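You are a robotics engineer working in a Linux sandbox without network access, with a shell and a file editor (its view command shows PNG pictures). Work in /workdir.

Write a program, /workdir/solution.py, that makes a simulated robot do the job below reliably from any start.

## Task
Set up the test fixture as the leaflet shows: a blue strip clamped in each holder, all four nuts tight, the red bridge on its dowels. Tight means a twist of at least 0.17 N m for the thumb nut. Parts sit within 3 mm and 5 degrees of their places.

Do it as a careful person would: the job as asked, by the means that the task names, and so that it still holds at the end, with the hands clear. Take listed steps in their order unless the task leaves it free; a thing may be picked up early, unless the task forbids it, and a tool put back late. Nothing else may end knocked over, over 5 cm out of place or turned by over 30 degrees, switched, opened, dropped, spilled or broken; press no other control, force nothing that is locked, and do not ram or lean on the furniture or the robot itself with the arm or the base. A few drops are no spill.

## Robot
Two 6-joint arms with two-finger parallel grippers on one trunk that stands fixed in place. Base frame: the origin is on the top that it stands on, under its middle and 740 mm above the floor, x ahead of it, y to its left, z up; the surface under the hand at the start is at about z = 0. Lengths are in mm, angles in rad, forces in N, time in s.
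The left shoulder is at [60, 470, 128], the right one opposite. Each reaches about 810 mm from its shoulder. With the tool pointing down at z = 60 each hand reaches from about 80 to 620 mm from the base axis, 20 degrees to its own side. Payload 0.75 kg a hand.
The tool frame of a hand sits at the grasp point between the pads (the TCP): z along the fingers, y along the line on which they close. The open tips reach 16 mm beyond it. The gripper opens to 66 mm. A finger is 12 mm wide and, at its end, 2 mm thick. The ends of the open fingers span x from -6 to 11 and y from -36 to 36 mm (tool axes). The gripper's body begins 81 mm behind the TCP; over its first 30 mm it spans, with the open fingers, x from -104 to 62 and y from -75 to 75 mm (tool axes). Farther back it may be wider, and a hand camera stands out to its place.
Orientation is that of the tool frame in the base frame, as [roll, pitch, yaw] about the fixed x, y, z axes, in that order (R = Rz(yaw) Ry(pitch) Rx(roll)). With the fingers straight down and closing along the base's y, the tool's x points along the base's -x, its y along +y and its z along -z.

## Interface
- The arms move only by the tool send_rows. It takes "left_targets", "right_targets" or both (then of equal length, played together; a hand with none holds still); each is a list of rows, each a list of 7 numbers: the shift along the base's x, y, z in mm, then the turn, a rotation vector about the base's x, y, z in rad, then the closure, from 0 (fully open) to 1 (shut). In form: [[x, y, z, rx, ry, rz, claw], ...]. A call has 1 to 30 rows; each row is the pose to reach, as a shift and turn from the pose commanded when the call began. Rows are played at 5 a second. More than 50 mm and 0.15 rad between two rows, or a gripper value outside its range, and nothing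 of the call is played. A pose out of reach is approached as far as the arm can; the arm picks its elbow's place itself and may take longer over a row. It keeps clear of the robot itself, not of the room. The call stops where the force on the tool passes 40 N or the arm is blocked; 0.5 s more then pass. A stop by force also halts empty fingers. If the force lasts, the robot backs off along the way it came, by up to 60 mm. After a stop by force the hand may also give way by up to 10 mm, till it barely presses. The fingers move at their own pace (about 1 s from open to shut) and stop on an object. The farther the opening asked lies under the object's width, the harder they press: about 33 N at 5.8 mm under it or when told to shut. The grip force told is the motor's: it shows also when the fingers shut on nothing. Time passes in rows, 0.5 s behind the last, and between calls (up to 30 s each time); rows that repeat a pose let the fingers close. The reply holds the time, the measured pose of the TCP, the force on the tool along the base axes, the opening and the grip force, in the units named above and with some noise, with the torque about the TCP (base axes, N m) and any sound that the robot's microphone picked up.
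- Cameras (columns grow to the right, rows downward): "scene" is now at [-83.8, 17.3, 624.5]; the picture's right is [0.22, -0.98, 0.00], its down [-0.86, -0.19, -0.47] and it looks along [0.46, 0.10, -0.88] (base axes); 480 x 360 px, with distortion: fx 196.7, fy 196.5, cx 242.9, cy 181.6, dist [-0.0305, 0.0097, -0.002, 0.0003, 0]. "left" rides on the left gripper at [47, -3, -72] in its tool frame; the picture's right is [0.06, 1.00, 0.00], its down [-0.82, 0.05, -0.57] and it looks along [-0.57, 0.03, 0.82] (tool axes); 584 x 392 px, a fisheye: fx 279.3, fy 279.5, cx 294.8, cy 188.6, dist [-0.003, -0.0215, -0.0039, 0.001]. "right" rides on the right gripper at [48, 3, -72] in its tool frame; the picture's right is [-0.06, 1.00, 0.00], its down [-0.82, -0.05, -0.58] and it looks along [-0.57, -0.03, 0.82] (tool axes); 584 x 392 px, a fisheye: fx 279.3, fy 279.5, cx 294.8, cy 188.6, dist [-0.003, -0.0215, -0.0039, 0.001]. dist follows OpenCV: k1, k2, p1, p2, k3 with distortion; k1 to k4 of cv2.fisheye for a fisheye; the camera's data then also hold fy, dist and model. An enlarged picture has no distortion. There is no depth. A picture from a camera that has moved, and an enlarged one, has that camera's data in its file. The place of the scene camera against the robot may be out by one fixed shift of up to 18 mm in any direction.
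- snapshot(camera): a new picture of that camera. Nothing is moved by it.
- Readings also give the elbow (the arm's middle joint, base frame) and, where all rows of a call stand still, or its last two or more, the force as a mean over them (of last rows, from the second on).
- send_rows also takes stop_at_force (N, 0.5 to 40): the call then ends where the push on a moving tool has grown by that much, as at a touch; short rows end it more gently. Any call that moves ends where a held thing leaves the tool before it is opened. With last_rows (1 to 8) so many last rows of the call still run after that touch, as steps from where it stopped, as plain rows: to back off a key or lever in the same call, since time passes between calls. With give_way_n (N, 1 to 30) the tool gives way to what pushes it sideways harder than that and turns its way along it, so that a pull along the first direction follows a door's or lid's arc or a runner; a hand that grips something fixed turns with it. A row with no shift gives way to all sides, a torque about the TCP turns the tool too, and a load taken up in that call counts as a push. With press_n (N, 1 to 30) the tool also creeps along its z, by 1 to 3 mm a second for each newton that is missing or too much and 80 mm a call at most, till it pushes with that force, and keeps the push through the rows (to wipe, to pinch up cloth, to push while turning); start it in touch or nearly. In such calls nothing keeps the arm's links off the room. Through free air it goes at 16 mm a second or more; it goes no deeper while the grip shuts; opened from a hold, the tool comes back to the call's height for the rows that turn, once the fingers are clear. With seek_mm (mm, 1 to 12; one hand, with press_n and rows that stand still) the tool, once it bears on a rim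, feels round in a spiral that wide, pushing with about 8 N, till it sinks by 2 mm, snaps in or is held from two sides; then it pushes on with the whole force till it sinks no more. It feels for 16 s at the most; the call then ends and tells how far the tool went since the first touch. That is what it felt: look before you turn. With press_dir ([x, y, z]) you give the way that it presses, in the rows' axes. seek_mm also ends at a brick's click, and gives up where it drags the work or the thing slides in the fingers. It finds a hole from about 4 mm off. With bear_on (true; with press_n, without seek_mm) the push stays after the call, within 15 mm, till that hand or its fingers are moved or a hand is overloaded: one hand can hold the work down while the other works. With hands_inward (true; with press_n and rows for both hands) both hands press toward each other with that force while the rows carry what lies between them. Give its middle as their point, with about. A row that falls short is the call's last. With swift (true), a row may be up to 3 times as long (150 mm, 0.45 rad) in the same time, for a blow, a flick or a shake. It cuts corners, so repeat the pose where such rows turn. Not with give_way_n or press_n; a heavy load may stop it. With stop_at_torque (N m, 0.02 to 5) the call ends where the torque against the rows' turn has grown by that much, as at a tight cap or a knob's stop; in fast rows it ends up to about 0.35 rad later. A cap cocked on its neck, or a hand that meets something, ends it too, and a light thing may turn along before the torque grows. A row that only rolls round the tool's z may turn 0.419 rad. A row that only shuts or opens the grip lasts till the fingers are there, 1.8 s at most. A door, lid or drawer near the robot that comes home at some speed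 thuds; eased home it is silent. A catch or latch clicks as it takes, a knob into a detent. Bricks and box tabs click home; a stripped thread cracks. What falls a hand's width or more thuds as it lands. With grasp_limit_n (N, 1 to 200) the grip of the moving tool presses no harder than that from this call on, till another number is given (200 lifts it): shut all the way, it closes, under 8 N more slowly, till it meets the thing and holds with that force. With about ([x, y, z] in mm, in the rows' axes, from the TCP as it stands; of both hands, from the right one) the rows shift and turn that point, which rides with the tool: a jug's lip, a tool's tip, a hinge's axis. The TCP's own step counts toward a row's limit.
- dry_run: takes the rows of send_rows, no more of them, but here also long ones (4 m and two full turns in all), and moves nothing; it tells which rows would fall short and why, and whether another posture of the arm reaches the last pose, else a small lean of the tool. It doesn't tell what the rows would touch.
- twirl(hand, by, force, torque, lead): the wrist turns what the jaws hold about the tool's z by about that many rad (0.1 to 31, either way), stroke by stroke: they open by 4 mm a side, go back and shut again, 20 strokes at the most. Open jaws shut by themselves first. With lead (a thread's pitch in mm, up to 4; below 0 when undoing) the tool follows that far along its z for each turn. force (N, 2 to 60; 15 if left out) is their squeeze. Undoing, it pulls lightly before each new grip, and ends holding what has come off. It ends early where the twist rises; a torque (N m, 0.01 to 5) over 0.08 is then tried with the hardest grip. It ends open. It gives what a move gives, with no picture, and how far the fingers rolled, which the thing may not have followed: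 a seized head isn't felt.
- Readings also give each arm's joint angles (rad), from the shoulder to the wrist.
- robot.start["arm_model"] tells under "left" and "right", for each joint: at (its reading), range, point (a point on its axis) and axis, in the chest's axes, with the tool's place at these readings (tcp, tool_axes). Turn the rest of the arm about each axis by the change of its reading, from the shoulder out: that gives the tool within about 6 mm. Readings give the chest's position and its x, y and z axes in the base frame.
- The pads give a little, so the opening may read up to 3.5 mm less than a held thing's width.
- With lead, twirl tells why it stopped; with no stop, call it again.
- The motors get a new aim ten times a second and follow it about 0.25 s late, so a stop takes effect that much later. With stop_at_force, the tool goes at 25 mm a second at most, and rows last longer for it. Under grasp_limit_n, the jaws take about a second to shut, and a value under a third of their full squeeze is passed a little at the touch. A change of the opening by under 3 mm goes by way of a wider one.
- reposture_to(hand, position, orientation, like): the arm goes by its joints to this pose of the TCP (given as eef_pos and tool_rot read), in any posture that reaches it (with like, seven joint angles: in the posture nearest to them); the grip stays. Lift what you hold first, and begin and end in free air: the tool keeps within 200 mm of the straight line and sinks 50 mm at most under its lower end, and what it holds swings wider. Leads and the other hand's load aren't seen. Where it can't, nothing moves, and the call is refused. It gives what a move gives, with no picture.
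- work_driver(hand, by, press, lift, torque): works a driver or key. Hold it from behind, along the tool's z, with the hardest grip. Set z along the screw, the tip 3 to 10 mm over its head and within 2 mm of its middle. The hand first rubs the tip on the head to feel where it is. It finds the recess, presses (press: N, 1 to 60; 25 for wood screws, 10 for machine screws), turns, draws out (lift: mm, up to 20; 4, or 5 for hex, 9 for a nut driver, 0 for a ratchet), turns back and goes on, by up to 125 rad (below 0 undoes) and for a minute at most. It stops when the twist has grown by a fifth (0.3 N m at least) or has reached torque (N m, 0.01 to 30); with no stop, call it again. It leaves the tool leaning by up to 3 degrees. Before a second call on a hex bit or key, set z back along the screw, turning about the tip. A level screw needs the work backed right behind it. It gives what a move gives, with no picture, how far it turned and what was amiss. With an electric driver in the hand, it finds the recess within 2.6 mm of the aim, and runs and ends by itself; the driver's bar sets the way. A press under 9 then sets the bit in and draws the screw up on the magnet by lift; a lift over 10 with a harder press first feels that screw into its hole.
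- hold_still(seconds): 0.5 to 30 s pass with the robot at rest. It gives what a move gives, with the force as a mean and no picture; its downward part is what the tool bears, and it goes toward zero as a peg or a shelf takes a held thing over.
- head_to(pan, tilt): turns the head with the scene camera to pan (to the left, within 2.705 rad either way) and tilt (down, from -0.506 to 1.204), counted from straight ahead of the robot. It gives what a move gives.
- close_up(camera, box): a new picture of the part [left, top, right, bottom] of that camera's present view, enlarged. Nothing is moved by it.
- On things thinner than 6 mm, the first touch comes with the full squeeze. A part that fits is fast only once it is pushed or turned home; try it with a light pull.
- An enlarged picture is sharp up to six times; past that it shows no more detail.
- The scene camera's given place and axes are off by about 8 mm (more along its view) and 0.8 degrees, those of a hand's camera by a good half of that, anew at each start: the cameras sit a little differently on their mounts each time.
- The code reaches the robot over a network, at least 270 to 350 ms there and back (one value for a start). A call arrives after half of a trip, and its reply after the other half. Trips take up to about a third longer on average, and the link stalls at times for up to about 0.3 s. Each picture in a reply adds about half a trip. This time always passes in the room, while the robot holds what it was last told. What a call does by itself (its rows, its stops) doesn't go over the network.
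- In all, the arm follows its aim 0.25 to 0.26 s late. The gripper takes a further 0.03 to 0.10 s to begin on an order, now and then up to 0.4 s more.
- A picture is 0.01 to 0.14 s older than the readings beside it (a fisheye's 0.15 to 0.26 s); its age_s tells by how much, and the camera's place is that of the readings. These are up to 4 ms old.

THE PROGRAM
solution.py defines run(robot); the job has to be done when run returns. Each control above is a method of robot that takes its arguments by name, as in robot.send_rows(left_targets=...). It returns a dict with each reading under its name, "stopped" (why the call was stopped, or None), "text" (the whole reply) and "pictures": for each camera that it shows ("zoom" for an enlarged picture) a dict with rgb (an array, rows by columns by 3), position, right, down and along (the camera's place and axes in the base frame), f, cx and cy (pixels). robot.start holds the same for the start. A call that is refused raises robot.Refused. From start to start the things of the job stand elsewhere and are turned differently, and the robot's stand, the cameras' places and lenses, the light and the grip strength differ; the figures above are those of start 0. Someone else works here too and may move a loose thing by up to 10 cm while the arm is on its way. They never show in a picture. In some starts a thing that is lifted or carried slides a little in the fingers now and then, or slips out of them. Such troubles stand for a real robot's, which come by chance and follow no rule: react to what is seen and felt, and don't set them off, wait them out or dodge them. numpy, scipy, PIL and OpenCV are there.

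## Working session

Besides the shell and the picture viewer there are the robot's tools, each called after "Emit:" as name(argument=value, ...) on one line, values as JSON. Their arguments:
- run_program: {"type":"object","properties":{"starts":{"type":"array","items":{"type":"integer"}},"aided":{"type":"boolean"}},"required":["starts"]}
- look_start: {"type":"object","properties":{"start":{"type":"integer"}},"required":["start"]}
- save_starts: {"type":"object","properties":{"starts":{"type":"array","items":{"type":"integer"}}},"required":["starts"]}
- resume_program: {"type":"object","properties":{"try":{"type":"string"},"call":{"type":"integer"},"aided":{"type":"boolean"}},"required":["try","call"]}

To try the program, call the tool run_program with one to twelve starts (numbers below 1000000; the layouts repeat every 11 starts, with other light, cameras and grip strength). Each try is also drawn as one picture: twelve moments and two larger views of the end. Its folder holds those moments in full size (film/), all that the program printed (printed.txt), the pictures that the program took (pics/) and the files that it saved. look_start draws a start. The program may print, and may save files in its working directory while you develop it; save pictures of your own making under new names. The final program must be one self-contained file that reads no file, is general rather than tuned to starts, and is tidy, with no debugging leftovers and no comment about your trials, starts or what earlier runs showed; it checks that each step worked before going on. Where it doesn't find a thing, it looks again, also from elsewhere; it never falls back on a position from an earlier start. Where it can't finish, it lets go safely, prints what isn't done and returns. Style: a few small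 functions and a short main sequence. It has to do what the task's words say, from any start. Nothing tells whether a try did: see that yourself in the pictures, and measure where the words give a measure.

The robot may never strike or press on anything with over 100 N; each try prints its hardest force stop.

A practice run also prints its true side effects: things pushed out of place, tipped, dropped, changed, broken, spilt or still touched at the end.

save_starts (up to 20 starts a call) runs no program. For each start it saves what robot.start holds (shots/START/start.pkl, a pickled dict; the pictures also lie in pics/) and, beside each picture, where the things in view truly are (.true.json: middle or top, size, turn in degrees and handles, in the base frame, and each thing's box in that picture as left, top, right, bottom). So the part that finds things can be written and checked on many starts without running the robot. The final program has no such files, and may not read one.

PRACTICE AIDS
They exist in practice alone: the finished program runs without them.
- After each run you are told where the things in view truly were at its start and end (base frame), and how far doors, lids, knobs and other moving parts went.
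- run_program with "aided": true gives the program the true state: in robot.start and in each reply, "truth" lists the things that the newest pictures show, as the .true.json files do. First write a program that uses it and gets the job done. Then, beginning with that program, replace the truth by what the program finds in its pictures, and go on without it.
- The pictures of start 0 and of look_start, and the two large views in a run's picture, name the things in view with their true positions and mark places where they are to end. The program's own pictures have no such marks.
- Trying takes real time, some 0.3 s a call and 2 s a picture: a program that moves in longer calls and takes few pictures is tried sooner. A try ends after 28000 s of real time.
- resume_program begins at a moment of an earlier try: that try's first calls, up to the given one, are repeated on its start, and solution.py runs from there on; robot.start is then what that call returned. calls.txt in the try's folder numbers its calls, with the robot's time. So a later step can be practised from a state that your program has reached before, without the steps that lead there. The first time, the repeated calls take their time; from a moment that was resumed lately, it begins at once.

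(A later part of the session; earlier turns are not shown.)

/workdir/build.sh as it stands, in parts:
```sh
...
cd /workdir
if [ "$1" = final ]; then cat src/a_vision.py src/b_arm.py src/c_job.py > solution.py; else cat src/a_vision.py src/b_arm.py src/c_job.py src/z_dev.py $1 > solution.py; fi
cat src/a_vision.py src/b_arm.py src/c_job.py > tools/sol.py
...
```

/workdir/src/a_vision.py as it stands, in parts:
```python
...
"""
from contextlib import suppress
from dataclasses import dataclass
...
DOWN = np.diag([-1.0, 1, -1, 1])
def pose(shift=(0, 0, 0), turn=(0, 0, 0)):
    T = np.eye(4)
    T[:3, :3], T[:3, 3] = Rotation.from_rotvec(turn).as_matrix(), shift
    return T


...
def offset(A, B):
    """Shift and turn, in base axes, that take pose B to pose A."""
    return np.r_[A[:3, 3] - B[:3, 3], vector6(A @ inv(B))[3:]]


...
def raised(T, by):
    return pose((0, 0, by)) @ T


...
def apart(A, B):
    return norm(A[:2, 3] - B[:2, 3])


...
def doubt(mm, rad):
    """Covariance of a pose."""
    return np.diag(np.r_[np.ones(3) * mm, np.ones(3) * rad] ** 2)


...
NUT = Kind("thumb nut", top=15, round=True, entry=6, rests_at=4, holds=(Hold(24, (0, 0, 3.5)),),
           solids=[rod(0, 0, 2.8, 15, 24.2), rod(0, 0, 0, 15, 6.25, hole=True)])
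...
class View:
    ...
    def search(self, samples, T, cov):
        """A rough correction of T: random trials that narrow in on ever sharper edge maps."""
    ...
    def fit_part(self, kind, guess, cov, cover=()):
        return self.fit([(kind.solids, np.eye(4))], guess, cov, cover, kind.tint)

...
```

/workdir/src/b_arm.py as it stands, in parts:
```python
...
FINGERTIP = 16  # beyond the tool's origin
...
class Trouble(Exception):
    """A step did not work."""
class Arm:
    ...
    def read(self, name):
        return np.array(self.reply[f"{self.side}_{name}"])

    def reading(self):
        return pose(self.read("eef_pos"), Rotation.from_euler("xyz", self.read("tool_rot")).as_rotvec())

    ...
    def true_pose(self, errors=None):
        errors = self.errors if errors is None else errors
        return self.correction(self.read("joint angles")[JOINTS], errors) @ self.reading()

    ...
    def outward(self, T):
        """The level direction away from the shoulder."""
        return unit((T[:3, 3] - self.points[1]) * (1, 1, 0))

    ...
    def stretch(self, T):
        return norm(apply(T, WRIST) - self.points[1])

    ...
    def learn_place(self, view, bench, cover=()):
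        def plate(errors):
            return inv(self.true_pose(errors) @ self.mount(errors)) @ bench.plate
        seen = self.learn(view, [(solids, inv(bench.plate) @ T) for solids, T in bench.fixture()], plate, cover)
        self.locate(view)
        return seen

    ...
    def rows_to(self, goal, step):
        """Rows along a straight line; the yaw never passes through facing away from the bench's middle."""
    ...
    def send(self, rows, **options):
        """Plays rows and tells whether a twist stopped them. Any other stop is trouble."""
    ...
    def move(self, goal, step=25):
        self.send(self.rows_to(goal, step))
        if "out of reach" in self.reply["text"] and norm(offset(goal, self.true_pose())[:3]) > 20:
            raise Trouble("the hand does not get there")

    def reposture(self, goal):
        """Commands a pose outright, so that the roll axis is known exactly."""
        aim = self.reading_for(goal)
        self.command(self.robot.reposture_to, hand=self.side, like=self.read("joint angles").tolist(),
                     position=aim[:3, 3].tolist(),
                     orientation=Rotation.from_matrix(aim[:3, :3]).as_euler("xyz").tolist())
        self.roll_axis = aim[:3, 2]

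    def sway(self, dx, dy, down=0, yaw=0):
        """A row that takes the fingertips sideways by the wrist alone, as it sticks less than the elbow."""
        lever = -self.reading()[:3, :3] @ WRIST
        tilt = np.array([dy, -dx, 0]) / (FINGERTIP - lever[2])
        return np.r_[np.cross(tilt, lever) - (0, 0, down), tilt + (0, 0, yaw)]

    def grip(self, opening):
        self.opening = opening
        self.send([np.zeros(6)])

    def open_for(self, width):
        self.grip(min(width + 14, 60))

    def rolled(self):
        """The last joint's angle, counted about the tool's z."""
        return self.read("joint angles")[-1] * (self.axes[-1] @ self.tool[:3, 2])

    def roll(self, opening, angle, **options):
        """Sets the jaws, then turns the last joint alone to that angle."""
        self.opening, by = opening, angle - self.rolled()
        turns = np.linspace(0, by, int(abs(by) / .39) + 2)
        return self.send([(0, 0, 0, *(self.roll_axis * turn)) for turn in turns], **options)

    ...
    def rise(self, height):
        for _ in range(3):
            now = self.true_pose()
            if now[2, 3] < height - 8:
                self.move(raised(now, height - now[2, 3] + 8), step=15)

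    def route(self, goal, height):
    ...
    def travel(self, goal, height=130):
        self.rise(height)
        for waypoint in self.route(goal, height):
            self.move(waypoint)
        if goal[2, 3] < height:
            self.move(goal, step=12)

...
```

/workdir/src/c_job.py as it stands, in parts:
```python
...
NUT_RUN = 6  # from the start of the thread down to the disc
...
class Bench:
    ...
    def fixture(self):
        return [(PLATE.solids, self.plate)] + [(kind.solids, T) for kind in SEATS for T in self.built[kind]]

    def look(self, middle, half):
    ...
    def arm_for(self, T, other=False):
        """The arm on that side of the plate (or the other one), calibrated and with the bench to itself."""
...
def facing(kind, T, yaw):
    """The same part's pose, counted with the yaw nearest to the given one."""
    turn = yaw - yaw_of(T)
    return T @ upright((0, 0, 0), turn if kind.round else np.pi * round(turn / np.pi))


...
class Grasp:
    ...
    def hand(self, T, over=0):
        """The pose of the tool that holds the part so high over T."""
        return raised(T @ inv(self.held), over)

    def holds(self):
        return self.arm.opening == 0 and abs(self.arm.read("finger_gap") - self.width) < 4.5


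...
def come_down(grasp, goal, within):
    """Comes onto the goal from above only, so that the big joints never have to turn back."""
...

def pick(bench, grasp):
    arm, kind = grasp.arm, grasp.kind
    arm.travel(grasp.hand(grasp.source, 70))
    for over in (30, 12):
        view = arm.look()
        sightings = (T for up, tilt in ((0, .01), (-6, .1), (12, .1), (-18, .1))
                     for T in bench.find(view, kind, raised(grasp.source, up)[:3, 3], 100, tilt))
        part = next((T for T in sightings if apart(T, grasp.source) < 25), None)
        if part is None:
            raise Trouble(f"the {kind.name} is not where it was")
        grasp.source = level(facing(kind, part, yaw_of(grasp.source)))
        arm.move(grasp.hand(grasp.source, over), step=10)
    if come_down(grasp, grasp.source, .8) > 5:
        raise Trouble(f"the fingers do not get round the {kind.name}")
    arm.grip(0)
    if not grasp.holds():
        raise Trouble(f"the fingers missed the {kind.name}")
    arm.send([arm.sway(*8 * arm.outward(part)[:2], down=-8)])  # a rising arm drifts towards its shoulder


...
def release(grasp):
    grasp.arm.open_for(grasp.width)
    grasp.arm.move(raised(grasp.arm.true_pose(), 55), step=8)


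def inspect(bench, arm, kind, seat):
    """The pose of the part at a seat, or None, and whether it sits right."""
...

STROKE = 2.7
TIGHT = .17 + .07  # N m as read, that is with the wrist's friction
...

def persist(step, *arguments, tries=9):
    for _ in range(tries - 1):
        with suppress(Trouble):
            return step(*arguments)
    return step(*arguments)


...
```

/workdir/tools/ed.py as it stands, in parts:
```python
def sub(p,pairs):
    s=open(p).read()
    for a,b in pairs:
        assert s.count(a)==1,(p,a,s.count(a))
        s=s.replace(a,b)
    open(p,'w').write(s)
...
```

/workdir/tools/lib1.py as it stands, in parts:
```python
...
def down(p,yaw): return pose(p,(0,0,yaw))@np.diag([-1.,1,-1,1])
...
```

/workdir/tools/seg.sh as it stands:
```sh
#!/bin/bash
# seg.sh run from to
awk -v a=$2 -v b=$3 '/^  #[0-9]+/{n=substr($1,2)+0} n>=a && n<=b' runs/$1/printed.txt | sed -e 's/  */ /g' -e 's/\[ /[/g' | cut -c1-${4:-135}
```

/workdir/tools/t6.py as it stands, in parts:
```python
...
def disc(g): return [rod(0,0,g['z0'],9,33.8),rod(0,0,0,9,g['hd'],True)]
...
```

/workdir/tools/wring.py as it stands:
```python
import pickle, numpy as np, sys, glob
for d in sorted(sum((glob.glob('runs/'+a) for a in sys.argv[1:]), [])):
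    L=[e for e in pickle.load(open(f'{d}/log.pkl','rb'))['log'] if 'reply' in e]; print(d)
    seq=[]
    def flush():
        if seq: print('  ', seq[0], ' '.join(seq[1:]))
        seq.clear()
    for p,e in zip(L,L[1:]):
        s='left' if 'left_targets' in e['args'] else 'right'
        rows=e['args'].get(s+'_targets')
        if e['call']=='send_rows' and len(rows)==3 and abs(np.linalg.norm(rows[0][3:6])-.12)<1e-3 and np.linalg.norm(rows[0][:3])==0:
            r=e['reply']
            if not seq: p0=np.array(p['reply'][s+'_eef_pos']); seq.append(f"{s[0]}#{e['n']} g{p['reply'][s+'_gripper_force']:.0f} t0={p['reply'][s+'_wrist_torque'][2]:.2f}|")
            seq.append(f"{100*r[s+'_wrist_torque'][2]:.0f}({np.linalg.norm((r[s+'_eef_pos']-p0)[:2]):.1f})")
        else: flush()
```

```bash
cd /workdir; python3 tools/wring.py '018_start62' '018_start31' | sed -E 's/\([0-9.]*\) / /g; s/ g[0-9]+//'; tools/seg.sh 018_start62 640 763 125 | grep -E "roll|grip|TROUBLE|come_down|straddle" | tail -32
```

```text
runs/018_start31
   l#641 t0=-0.03| 14 17 24 27 17 20 4 17 19(2.1)
   l#652 t0=-0.07| 16 11 13 25 18 17 6 31 32(1.9)
   l#663 t0=0.05| 16 17 8 35 35 19 9 7 24(2.4)
   l#731 t0=0.03| 10 5 20 25 27 30 13 10 19(1.3)
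   l#742 t0=-0.04| 25 28 19 27 6 27 18 8 7(3.1)
   l#753 t0=-0.01| 14 26 23 16 7 11 28 12 4(3.7)
   r#818 t0=-0.01| 23 11 9 16 21 29 19 10 6(4.0)
   r#829 t0=0.01| 20 23 17 13 14 28 19 14 3(3.9)
   r#840 t0=-0.01| 14 21 21 25 18 13 10 21 24(2.8)
   r#913 t0=0.00| 11 8 18 22 16 10 10 25 27(3.8)
   r#924 t0=-0.01| 15 11 15 22 25 19 17 15 14(2.8)
   r#935 t0=-0.03| 26 24 17 13 12 31 18 15 6(2.8)
   r#946 t0=-0.03| 12 33 18 13 7 24 20 20 13(2.9)
runs/018_start62
   l#574 t0=-0.05| 9 0 16 28 11 17 13 22 21(1.9)
   l#585 t0=-0.01| 20 -1 22 29 27 16 12 29 27(1.4)
   l#596 t0=-0.05| 28 13 8 41 37 24 27 10 22(2.0)
   l#607 t0=-0.04| 28 14 9 26 30 36 22 17 22(1.2)
   l#672 t0=-0.04| 17 8 6 20 24 8 13 2 15(2.9)
   l#683 t0=-0.03| 22 15 8 11 29 19 10 5 16(2.8)
   l#694 t0=-0.02| 18 14 11 10 22 17 15 3 18(2.3)
   l#705 t0=0.04| 27 15 15 3 22 19 6 11 15(2.3)
   l#716 t0=-0.04| 27 16 12 4 20 17 17 9 5(1.9)
   l#727 t0=-0.01| 22 14 8 -1 11 21 20 7 5(2.2)
   l#738 t0=-0.01| 19 19 13 6 14 25 21 9 -3(2.2)
   l#790 t0=0.03| 18 24 17 15 9 24 16 12 6(2.3)
   l#801 t0=0.02| 17 23 17 12 8 26 23 14 6(1.8)
   l#812 t0=0.01| 13 32 35 21 8 12 25 33 14(4.0)
   l#823 t0=0.04| 8 34 30 21 -3 26 31 28 15(3.7)
   l#834 t0=0.03| 10 30 29 27 9 15 32 33 21(3.2)
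   r#899 t0=0.00| 7 19 17 24 20 9 5 22 14(2.1)
   r#910 t0=-0.08| -9 19 30 24 26 44(7.4)
   r#918 t0=-0.02| -11 21 26 14 38 50(6.1)
   r#926 t0=0.00| -1 15 35 14 35 57 9(8.3)
   r#989 t0=0.02| 15 14 12 11 12 7 11 10 6(0.4)
   r#1000 t0=0.03| 24 20 17 16 18 17 14 14 16(0.1)
   r#1011 t0=-0.01| 16 10 13 10 11 7 5 8 9(0.0)
   r#1022 t0=0.00| 17 14 11 10 10 11 6 10 8(0.1)
   r#1033 t0=-0.05| 17 19 14 11 12 12 9 10 7(0.1)
   r#1044 t0=0.02| 21 14 15 8 11 9 9 14 10(0.0)
   r#1055 t0=-0.03| 17 6 10 10 7 12 7 10 5(0.3)
   r#1091 t0=0.02| 20 15 8 5 26 33 22 23 3(3.1)
   r#1102 t0=-0.01| 26 19 29 20 23 7 21 28 32(3.2)
   r#1113 t0=-0.03| 9 17 27 18 20 5 19 22 32(3.4)
 #655 t1158 roll l [0. 0. 0.] -> [82.9 99.6 71.1] [0.4 -0.4 -105. ] F [-0.7, -0.2, -4.0] 0.11 gap 23.5 
 #656 t1161 roll l [0. 0. 0.] -> [82.7 101.6 71.1] [0. -0.3 47.7] F [0.4, -1.4, -0.8] -0.02 gap 34.4 
 #657 t1164 roll l [0. 0. 0.] -> [82.9 100.3 71. ] [0.2 -0.2 -105.2] F [0.9, -5.3, -0.7] 0.07 gap 23.4 
 #658 t1167 roll l [0. 0. 0.] -> [82.7 102.5 70.9] [0.2 -0.4 47.9] F [0.0, 1.3, -2.3] 0.02 gap 34.3 
 #659 t1170 roll l [0. 0. 0.] -> [84.8 100.4 71.1] [-0.2 -0.4 -20.4] F [0.9, 1.2, -0.5] -0.1 gap 23.7 stopped in row 5 (left 
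 #660 t1171 grip l [0. 0. 0.] -> [84.8 100.4 71.1] [-0.1 -0.4 -18.8] F [1.2, -2.0, 0.0] 0.0 gap 38.4 
 #662 t1175 grip l [0. 0. 0.] -> [85.1 100.7 118.9] [0.9 0.1 -18.8] F [0.1, -2.8, -6.0] 0.06 gap 38.4 
 fit straddle thumb nut score 0.75 size 325 d [0.1 0.06 -2.48 -0.29 -0.22 0. ] at [81.45 100.96 51.32]
 > come_down 2 calls [0.57 -0.45 1.09 -0.09 -0.3 0.29]
 #671 t1190 grip l [0. 0. 0.] -> [84. 98.5 70.9] [0.3 -0.3 -57.6] F [0.7, -0.8, 7.0] -0.04 gap 23.7 
 #681 t1206 roll l [0. 0. 0.] -> [83.5 98.6 70. ] [0.5 -0.2 -59.6] F [0.1, -0.9, 2.6] -0.05 gap 38.5 
 #682 t1207 grip l [0. 0. 0.] -> [83.9 98.8 69.9] [0.6 -0. -59.2] F [0.0, 3.1, 3.7] -0.03 gap 23.4 
 #692 t1223 roll l [0. 0. 0.] -> [83.7 98.9 69.5] [0.5 0. -59.5] F [0.1, -0.4, 2.8] -0.06 gap 38.7 
 #693 t1225 grip l [0. 0. 0.] -> [83.8 99. 69.4] [0.6 0. -59.5] F [0.2, 2.2, 0.5] -0.02 gap 23.3 
 #703 t1240 roll l [0. 0. 0.] -> [84. 98.9 69.1] [0.6 -0.1 -59.3] F [-0.9, 4.9, 0.4] -0.04 gap 38.5 
 #704 t1242 grip l [0. 0. 0.] -> [83.7 98.8 69. ] [0.6 0. -59.3] F [0.4, 2.5, 1.5] 0.04 gap 23.6 
 #714 t1257 roll l [0. 0. 0.] -> [83.6 99.3 68.5] [0.7 0. -59.1] F [-0.4, -1.8, 0.8] -0.05 gap 38.4 
 #715 t1258 grip l [0. 0. 0.] -> [83.4 99.1 68.4] [0.7 -0.1 -58.8] F [0.5, -6.1, 3.1] -0.04 gap 23.7 
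 #725 t1274 roll l [0. 0. 0.] -> [83.4 99.4 68.3] [0.7 -0. -58.9] F [0.8, 0.4, -1.0] -0.05 gap 38.7 
 #726 t1276 grip l [0. 0. 0.] -> [83.4 99.5 68.2] [0.7 -0. -58.9] F [0.5, -0.1, 2.1] -0.01 gap 23.7 
 #736 t1291 roll l [0. 0. 0.] -> [82.8 99.3 68.3] [0.7 -0. -58.6] F [0.0, 4.7, -0.6] -0.04 gap 37.4 
 #737 t1293 grip l [0. 0. 0.] -> [83.3 99.5 68.3] [0.7 -0. -58.3] F [0.7, -1.6, 1.3] -0.01 gap 23.4 
 #747 t1308 roll l [0. 0. 0.] -> [83. 99.6 68. ] [0.7 -0. -58.2] F [-0.4, 4.9, -1.6] 0.02 gap 37.6 
TROUBLE #747 a thumb nut does not get tight
 #748 t1310 grip l [0. 0. 0.] -> [82.9 99.6 68.1] [0.7 -0. -58.2] F [-0.2, 4.8, -1.6] 0.03 gap 37.6 
 #750 t1314 grip l [0. 0. 0.] -> [83.6 101. 115.7] [1.5 0.8 -58.1] F [-0.3, -2.8, -6.2] 0.01 gap 37.6 
 fit straddle thumb nut score 0.69 size 318 d [-0.28 0.1 -3.08 0.23 -0.24 -0. ] at [81.08 101. 50.72]
 > come_down 3 calls [-0.48 -0.34 0.52 -0.37 0.41 -0.01]
 #760 t1332 grip l [0. 0. 0.] -> [82.6 99.9 73.2] [-0.2 0.7 48.8] F [0.6, -2.2, 5.4] -0.01 gap 23.7 
 #762 t1336 roll l [0. 0. 0.] -> [72.2 113.4 72.3] [0.9 2.1 -46.3] F [1.1, 0.8, 4.5] -0.09 gap 0.3 stopped in row 7 (left han
TROUBLE #762 stopped in row 7 (left hand): the force on the tool passed its limit at 44 N (the readings are from after the st
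 #763 t1338 grip l [0. 0. 0.] -> [71.3 113.2 72.5] [0.7 2.3 -46.1] F [0.0, 2.1, 1.5] -0.08 gap 37.7 
```

```bash
cd /workdir; tools/seg.sh 018_start67 272 293 290 | grep -v -E "^ +fit.*score 0.[0-4]|close_up|step_down|=====|TROUBLE" | tail -17
```

```text
 fit inspect clamp disc score 0.73 size 262 d [-0.49 0.24 1.02 -0.47 -0.18 -0. ] at [59.5 -59.26 42.82]
 #280 t478 grip l [0. 0. 0.] -> [58.8 -62.8 96.2] [1.3 17. -89.1] F [0.5, -0.7, -1.7] 0.01 gap 47.9 
 #281 dry every row is in reach
 #282 dry every row is in reach
 #283 t479 move l [0.2 0.9 41.5] -> [58.7 -61.1 95.6] [1.3 17.5 -89.1] F [0.2, -3.1, -5.8] 0.02 gap 47.9 left hand out of reach, approached as far as the arm can: row 1 (row 1: the arm is stretched; short by 8.0 mm and 0.0 rad)
 #284 t481 grip l [0. 0. 0.] -> [58.7 -61. 95.8] [1.3 17.5 -89.1] F [0.0, -2.8, -5.1] 0.0 gap 47.9 
 #285 t482 move l [0.4 0.9 54.8] -> [58.4 -59.6 100.9] [1.3 17.7 -89.1] F [-1.1, -2.5, -6.8] 0.01 gap 47.9 left hand out of reach, approached as far as the arm can: row 2 (row 2: the arm is stretched; short by 8.0 mm and 0.0 rad)
 #286 t483 move l [0. 0.9 36.8] -> [58.5 -58.1 104.9] [1.3 17.7 -89.1] F [0.2, -2.3, -6.9] -0.02 gap 47.9 left hand out of reach, approached as far as the arm can: row 1 (row 1: joint 5 at its end (1 is at the shoulder); short by 8.0 mm and 0.0 rad)
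 #287 t484 move l [-0. 0.9 32.9] -> [58.4 -57.8 107.9] [1.3 17.6 -89.1] F [-0.5, -2.2, -6.5] 0.0 gap 47.9 left hand out of reach, approached as far as the arm can: row 1 (row 1: joint 5 at its end (1 is at the shoulder); short by 7.0 mm and 0.0 rad)
 #288 t485 move l [-0.1 0.9 29.8] -> [58.5 -55.1 115.9] [1.3 17.6 -89.1] F [0.2, -1.7, -7.6] 0.06 gap 47.9 left hand out of reach, approached as far as the arm can: row 1 (row 1: joint 5 at its end (1 is at the shoulder); short by 8.0 mm and 0.0 rad)
 #289 t486 move l [-0.3 0.8 21.9] -> [58.2 -54.2 117.7] [1.3 17.7 -89. ] F [-1.0, -1.2, -7.0] 0.0 gap 47.9 left hand out of reach, approached as far as the arm can: row 1 (row 1: the arm is stretched; short by 9.0 mm and 0.0 rad)
 #290 t488 move l [1.5 -0.6 20.5] -> [58.2 -52.6 127.7] [1.4 17.3 -89. ] F [0.2, -3.2, -6.5] -0.03 gap 47.9 left hand out of reach, approached as far as the arm can: row 2 (row 2: joint 5 at its end (1 is at the shoulder); short by 12.0 mm and 0.0 rad)
 #291 t493 move l [221.7 451.7 95.5] -> [267.5 412.8 241.4] [3.6 -0.2 -26.2] F [-0.9, 0.7, -6.2] -0.01 gap 47.9 
 fit find clamp disc score 0.71 size 144 d [-0.14 0.34 -0.42 0.01 -0.02 0. ] at [162.86 371.34 3.58]
 fit find clamp disc score 0.71 size 143 d [-0.18 0.15 -0.14 0. -0.01 0. ] at [167.82 311.15 3.86]
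 fit find clamp disc score 0.72 size 142 d [-0.4 0.19 0.13 0. -0.01 -0. ] at [172.6 251.19 4.13]
 #293 t496 grip l [0. 0. 0.] -> [267.7 412.6 242.1] [3.6 -0.3 -26.2] F [-0.8, -0.5, -5.1] -0.01 gap 47.9 
```

```bash
cd /workdir; tools/seg.sh 018_start62 890 1002 105 | grep -E "TROUBLE|come_down|straddle|grip|#(907|908|91[0-6]|923|924|932|989|997|998) "; tools/seg.sh 018_start62 1065 1091 105 | grep -E "TROUBLE|come_down|straddle|grip|roll"; python3 - <<'EOF'
import pickle,glob,numpy as np
D=pickle.load(open('runs/018_start67/log.pkl','rb'))
for e in D['log']:
    if 'reply' in e and e['n'] in (276,283,290): print(e['n'],e['reply'].get('left_joint angles'),e['reply'].get('left_eef_pos'))
print(np.round(D['start']['arm_model']['left']['point']).tolist())
EOF
```

```text
 fit straddle thumb nut score 0.75 size 327 d [0.04 0.29 -2.62 0.08 -0.11 0.01] at [181.67 -8.57 73.18]
 > come_down 3 calls [0.09 0.43 -0.21 0.73 -0.46 -0.05]
 #898 t1613 grip r [0. 0. 0.] -> [181.2 -5.9 92.3] [-0.6 -0.6 103.8] F [0.0, -1.2, 4.4] 0.0 gap 23.5 
 #907 t1626 twist r [0. 0. 0.] -> [183.3 -6.3 91.4] [0.1 -0.9 43. ] F [2.0, 3.7, 5.0] 0.14 gap 23.9 
 #908 t1628 roll r [0. 0. 0.] -> [181.4 -6.9 89.2] [-0.4 -0.2 102.5] F [-0.8, -3.3, 0.5] -0.03 gap 37.9 
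 #909 t1630 grip r [0. 0. 0.] -> [181.2 -6.4 88.6] [-0.5 -0.4 102.3] F [0.8, 6.3, 3.6] -0.08 gap 32.8 
 #910 t1632 twist r [0. 0. 0.] -> [181.5 -6.6 88.5] [-0.5 -0.4 95.4] F [-0.9, -5.2, 0.3] -0.09 gap 32.8 
 #911 t1633 twist r [0. 0. 0.] -> [181.7 -7.2 88.6] [-0.3 -0.2 89.8] F [-1.1, -4.6, 0.1] 0.19 gap 32.2 
 #912 t1634 twist r [0. 0. 0.] -> [181.9 -8.7 88.2] [-0.3 0.1 83.9] F [0.3, -1.7, 3.4] 0.3 gap 32.3 
 #913 t1636 twist r [0. 0. 0.] -> [181.6 -10.6 87.6] [-0.4 0.5 76.8] F [-0.2, -4.1, 4.6] 0.24 gap 32.7 
 #914 t1637 twist r [0. 0. 0.] -> [180.3 -12.2 86.9] [-0.4 0.9 69.7] F [-0.9, -4.2, 6.3] 0.26 gap 32.1 
 #915 t1639 twist r [0. 0. 0.] -> [179.2 -13.6 86.9] [-0.6 1.3 64.1] F [-3.9, -14.7, 4.6] 0.44 gap 31.6 
 #916 t1641 roll r [0. 0. 0.] -> [180.5 -8.2 87.6] [-0.3 0.1 100.7] F [-1.1, -3.8, 1.1] -0.07 gap 38.0 
 #917 t1642 grip r [0. 0. 0.] -> [181.8 -8. 87.6] [-0.4 0.1 100.7] F [-1.3, -12.0, 0.3] -0.02 gap 33.0 
 #923 t1651 twist r [0. 0. 0.] -> [179.2 -13.6 86.7] [-0.6 1.3 63.1] F [0.5, -2.1, 10.4] 0.5 gap 31.5 
 #924 t1653 roll r [0. 0. 0.] -> [180.3 -8.6 86.8] [-0.2 0.1 100.3] F [-1.0, -5.4, 0.8] -0.06 gap 37.8 
 #925 t1654 grip r [0. 0. 0.] -> [181.9 -8.5 86.9] [-0.4 0.1 100.3] F [-2.7, -11.6, -0.5] 0.0 gap 32.8 
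 #932 t1665 twist r [0. 0. 0.] -> [176.7 -15.1 86.8] [-1. 1.8 53.5] F [-3.4, -13.0, 7.1] 0.09 gap 29.6 
 #933 t1666 grip r [0. 0. 0.] -> [179.2 -9. 88.3] [-0.4 0.3 53.2] F [-3.7, -9.9, -1.3] 0.03 gap 37.7 
 #936 t1672 grip r [0. 0. 0.] -> [180.2 -6.3 131.7] [-0.5 0.8 52.9] F [1.2, 6.2, -5.4] 0.02 gap 37.7 
 fit straddle thumb nut score 0.72 size 330 d [-0.09 0.6 3.01 -0.02 -0.16 -0. ] at [81.53 -8.5 78.81]
 > come_down 3 calls [-0.36 -0.5 -1.6 -0.24 -0.2 -0.1 ]
 #945 t1688 grip r [0. 0. 0.] -> [82.1 -9.8 99.6] [-0. 0.4 105.8] F [0.9, -4.2, 1.6] 0.05 gap 23.1 
 #976 t1786 grip r [0. 0. 0.] -> [76.4 -10.6 91.8] [-0.9 0.4 27.6] F [0.1, -7.8, -2.6] -0.02 gap 37.8 
 #978 t1790 grip r [0. 0. 0.] -> [76.5 -10.8 135.8] [-2.1 1.1 27.9] F [0.4, 1.3, -5.9] 0.0 gap 37.8 
 fit straddle thumb nut score 0.64 size 326 d [-0.22 0.42 -2.66 0.09 0.05 0.01] at [81.41 -8.68 73.14]
 > come_down 4 calls [-0.1 -0.52 -0.15 0.73 -0.11 -0.27]
 #988 t1808 grip r [0. 0. 0.] -> [80.5 -6.4 91.9] [-0.6 -0.8 115.6] F [0.7, 5.9, 7.9] 0.02 gap 23.5 
 #989 t1810 twist r [0. 0. 0.] -> [80.8 -6.8 91.8] [-0.5 -0.8 110.8] F [0.2, -0.3, 3.6] 0.15 gap 23.9 
 #997 t1818 twist r [0. 0. 0.] -> [80.8 -6.8 91.8] [-0.4 -0.8 110.3] F [0.2, -1.2, 3.4] 0.06 gap 23.9 rig
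 #998 t1820 roll r [0. 0. 0.] -> [80.3 -6.9 91.5] [-0.5 -0.7 114.8] F [0.2, -0.8, 3.8] -0.01 gap 37.9 
 #999 t1822 grip r [0. 0. 0.] -> [80.9 -6.7 90.6] [-0.5 -0.6 114.9] F [-0.5, -5.0, 2.2] 0.03 gap 23.8 
 #1065 t1902 grip r [0. 0. 0.] -> [80.7 -7.3 88.8] [-0.3 -0.7 114.2] F [-0.3, 5.1, 3.0] -0.04 gap 38.8 
 #1067 t1906 grip r [0. 0. 0.] -> [79.9 -7.9 131.4] [0.4 0.7 114.5] F [-0.4, 1.4, -6.2] 0.02 gap 38.8 
 fit straddle thumb nut score 0.68 size 326 d [-0.14 0.44 -2.77 0.1 -0.06 -0.01] at [81.49 -8.66 73.03]
 > come_down 3 calls [0.58 -0.36 -0.11 0.26 0.26 -0.05]
 #1076 t1920 grip r [0. 0. 0.] -> [82.3 -9.9 94.2] [0.5 -0.3 105.9] F [0.7, -4.8, 2.9] 0.04 gap 23.7 
 #1078 t1923 roll r [0. 0. 0.] -> [80.4 -15.7 91.7] [0.5 1.5 82.4] F [-0.5, 1.1, 3.6] -0.34 gap 21.3 stop
 #1079 t1925 grip r [0. 0. 0.] -> [80.2 -13.7 91.3] [0.6 0.8 84. ] F [-0.1, -3.6, 0.3] -0.06 gap 38.2 
 #1081 t1928 grip r [0. 0. 0.] -> [80.2 -12.5 136.6] [0.6 1.8 84.5] F [-0.6, 3.1, -6.4] -0.03 gap 38.2 
 fit straddle thumb nut score 0.64 size 329 d [-0.25 0.46 -2.69 0.1 -0.03 -0.01] at [81.38 -8.64 73.11]
 > come_down 3 calls [0.24 -0.74 -0.95 0.12 -0.19 0.04]
 #1090 t1944 grip r [0. 0. 0.] -> [80.9 -7.3 91.5] [-0.2 -0. 116. ] F [-0.2, 0.7, 5.4] 0.02 gap 23.3 
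276 [1.548, 0.991, 0.0, 0.548, 0.021, 1.894, -0.005] [67.8, -56.0, 60.6]
283 [1.548, 1.103, 0.0, 0.206, 0.021, 2.135, -0.007] [68.1, -54.8, 97.2]
290 [1.548, 1.051, 0.0, 0.199, 0.019, 2.189, -0.007] [68.1, -46.3, 129.3]
[[60.0, 470.0, -48.0], [60.0, 470.0, 0.0], [60.0, 470.0, 0.0], [53.0, 473.0, 306.0], [238.0, 396.0, 314.0], [330.0, 358.0, 319.0], [329.0, 359.0, 214.0]]
```

```bash
cd /workdir; PYTHONPATH=tools python3 - <<'EOF'
from ed import sub
s=open('src/c_job.py').read()
a=s.index('STROKE = 2.7'); b=s.index('def persist(')
s=s[:a]+'''LONG_STROKE, SHORT_STROKE = 2.7, 1.08
TIGHT = .17 + .07  # N m as read, that is with the wrist's friction


@contextmanager
def pinching(bench, arm, tight, stroke, ahead):
    """Pinches the nut on a stud, `ahead` along the tool's x, and gives the height that it has yet to go down."""
    middle = arm.sign * (stroke / 2 - 1.85)  # at a greater yaw the hand would meet the camera's mast
    nut = facing(NUT, raised(tight, NUT_RUN / 2), middle + stroke / 2)
    grasp = Grasp(arm, NUT, NUT.holds[0].width, inv(pose((ahead, 0, FINGERTIP + 6.5)) @ DOWN), nut, nut)
    arm.open_for(grasp.width)
    arm.travel(grasp.hand(nut, 78))
    arm.reposture(grasp.hand(nut, 73))
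    arm.move(grasp.hand(nut, 28), step=10)
    view = arm.look()
    arm.learn_place(view, bench, [(NUT.solids, nut)])
    fit = view.fit_part(NUT, nut, doubt((.5, .5, 4), .01), bench.fixture())
    if fit.score < NUT.least:
        raise Trouble("a thumb nut is not on its stud")
    nut = raised(nut, offset(fit.pose, nut)[2])
    try:
        arm.move(grasp.hand(nut, 12), step=6)
        take(grasp, nut)
        yield offset(nut, tight)[2]
    finally:
        release(grasp)


def run_down(bench, arm, tight):
    """Spins a nut that is still up, stroke by stroke, until it meets its disc."""
    with pinching(bench, arm, tight, LONG_STROKE, ahead=0) as height:
        start = arm.rolled()
        arm.send([arm.sway(0, 0, 3)])
        for _ in range(18):
            if height < 1.2 or arm.roll(0, start + LONG_STROKE, stop_at_torque=.13):
                return
            arm.roll(34, start)


def wring(bench, arm, tight):
    """Turns a nut on in small steps, as hard as the fingers can. Returns the twist that it has stood."""
    with pinching(bench, arm, tight, SHORT_STROKE, ahead=3):
        start, twists = arm.reading(), []
        while len(twists) < 9 and apart(arm.reading(), start) < 5:
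            arm.send([(0, 0, 0, *SHORT_STROKE / 9 * arm.roll_axis)] * 2)
            twists.append(-arm.read("wrist_torque") @ arm.roll_axis)
    return np.mean(sorted(twists)[-2:])


def tighten(bench, stud):
    """A nut counts as tight once it has stood the twist three times, as the readings are noisy."""
    tight = raised(bench.plate @ stud, -NUT_RUN)
    arm, twists = bench.arm_for(tight), []
    bench.built[NUT] = [T for T in bench.built[NUT] if apart(T, tight) > 1]
    run_down(bench, arm, tight)
    while sum(twist > TIGHT for twist in twists) < 3:
        if len(twists) == 8:
            raise Trouble("a thumb nut does not get tight")
        twists.append(wring(bench, arm, tight))
    if not inspect(bench, arm, NUT, tight)[1]:
        raise Trouble("a thumb nut is not down on its disc")
    bench.built[NUT].append(tight)


'''+s[b:]
open('src/c_job.py','w').write(s)
sub('src/c_job.py',[
('''    if come_down(grasp, grasp.source, .8) > 5:
        raise Trouble(f"the fingers do not get round the {kind.name}")
    arm.grip(0)
    if not grasp.holds():
        raise Trouble(f"the fingers missed the {kind.name}")
''','''    take(grasp, grasp.source)
'''),
('''def pick(bench, grasp):''','''def take(grasp, part):
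    if come_down(grasp, part, .8) > 5:
        raise Trouble(f"the fingers do not get round the {grasp.kind.name}")
    grasp.arm.grip(0)
    if not grasp.holds():
        raise Trouble(f"the fingers missed the {grasp.kind.name}")


def pick(bench, grasp):'''),
])
sub('src/a_vision.py',[('from contextlib import suppress','from contextlib import contextmanager, suppress')])
sub('src/b_arm.py',[('''        for _ in range(3):
            now = self.true_pose()
            if now[2, 3] < height - 8:
                self.move(raised(now, height - now[2, 3] + 8), step=15)
''','''        """Goes straight up, or if that fails, aslant towards the middle of the arm's reach."""
        for aside in (0, 0, 25, 25, 0):
            now = self.true_pose()
            if now[2, 3] > height - 8:
                return
            slant = aside * np.sign(400 - self.stretch(now)) * self.outward(now)
            self.send(self.rows_to(raised(pose(slant) @ now, height - now[2, 3] + 8), step=15))
        raise Trouble("the hand does not get up")
''')])
EOF
./build.sh; python3 tools/mock.py | tail -9 | cut -c1-150; python3 - <<'EOF'
import re,glob,numpy as np
# strips: lateral error, height and slope at inspection
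R=[]
for f in sorted(glob.glob('runs/01[568]_*/printed.txt')):
    L=open(f).read().split('\n')
    for i,l in enumerate(L):
        m=re.search(r'fit inspect strip score.* d \[(.*?)\]',l)
        if m:
            d=np.array(m[1].split(),float); R.append((f[5:16],d,'TROUBLE' in L[i+1]))
A=np.array([r[1] for r in R]); print(len(A),A.mean(0).round(2),A.std(0).round(2)); print(np.sort(abs(A[:,4]))[-12:], np.sort(A[:,2])[-8:], np.sort(abs(A[:,3]))[-8:])
for r in R:
    if r[2]: print(r)
EOF
```

```text
p 0 calls 650
p 0.004 calls 696
p 0.004 calls 756
p 0.004 calls 822
p 0.004 calls 769
Stopped: force. Not done: tighten a thumb nut, tighten a thumb nut, tighten a thumb nut, tighten a thumb nut, fit a bridge
p 0.02 calls 1004
74 [-0.09  0.07  0.53 -0.01 -0.19 -0.05] [0.49 0.5  0.45 0.04 0.39 0.28]
[0.43 0.44 0.45 0.46 0.48 0.49 0.49 0.57 1.49 1.52 1.53 1.56] [1.1  1.1  1.11 1.12 1.27 1.77 1.8  2.27] [0.07 0.08 0.09 0.09 0.09 0.1  0.11 0.11]
('015_start23', array([ 0.81,  0.12,  2.27, -0.02, -1.49,  0.05]), True)
('015_start30', array([ 1.04,  0.35,  1.77,  0.03, -1.53, -0.13]), True)
('016_start47', array([-1.45,  0.68,  0.51,  0.11,  1.52, -0.62]), True)
('018_start67', array([ 0.8 , -0.15,  1.8 ,  0.03, -1.56, -0.06]), True)
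```

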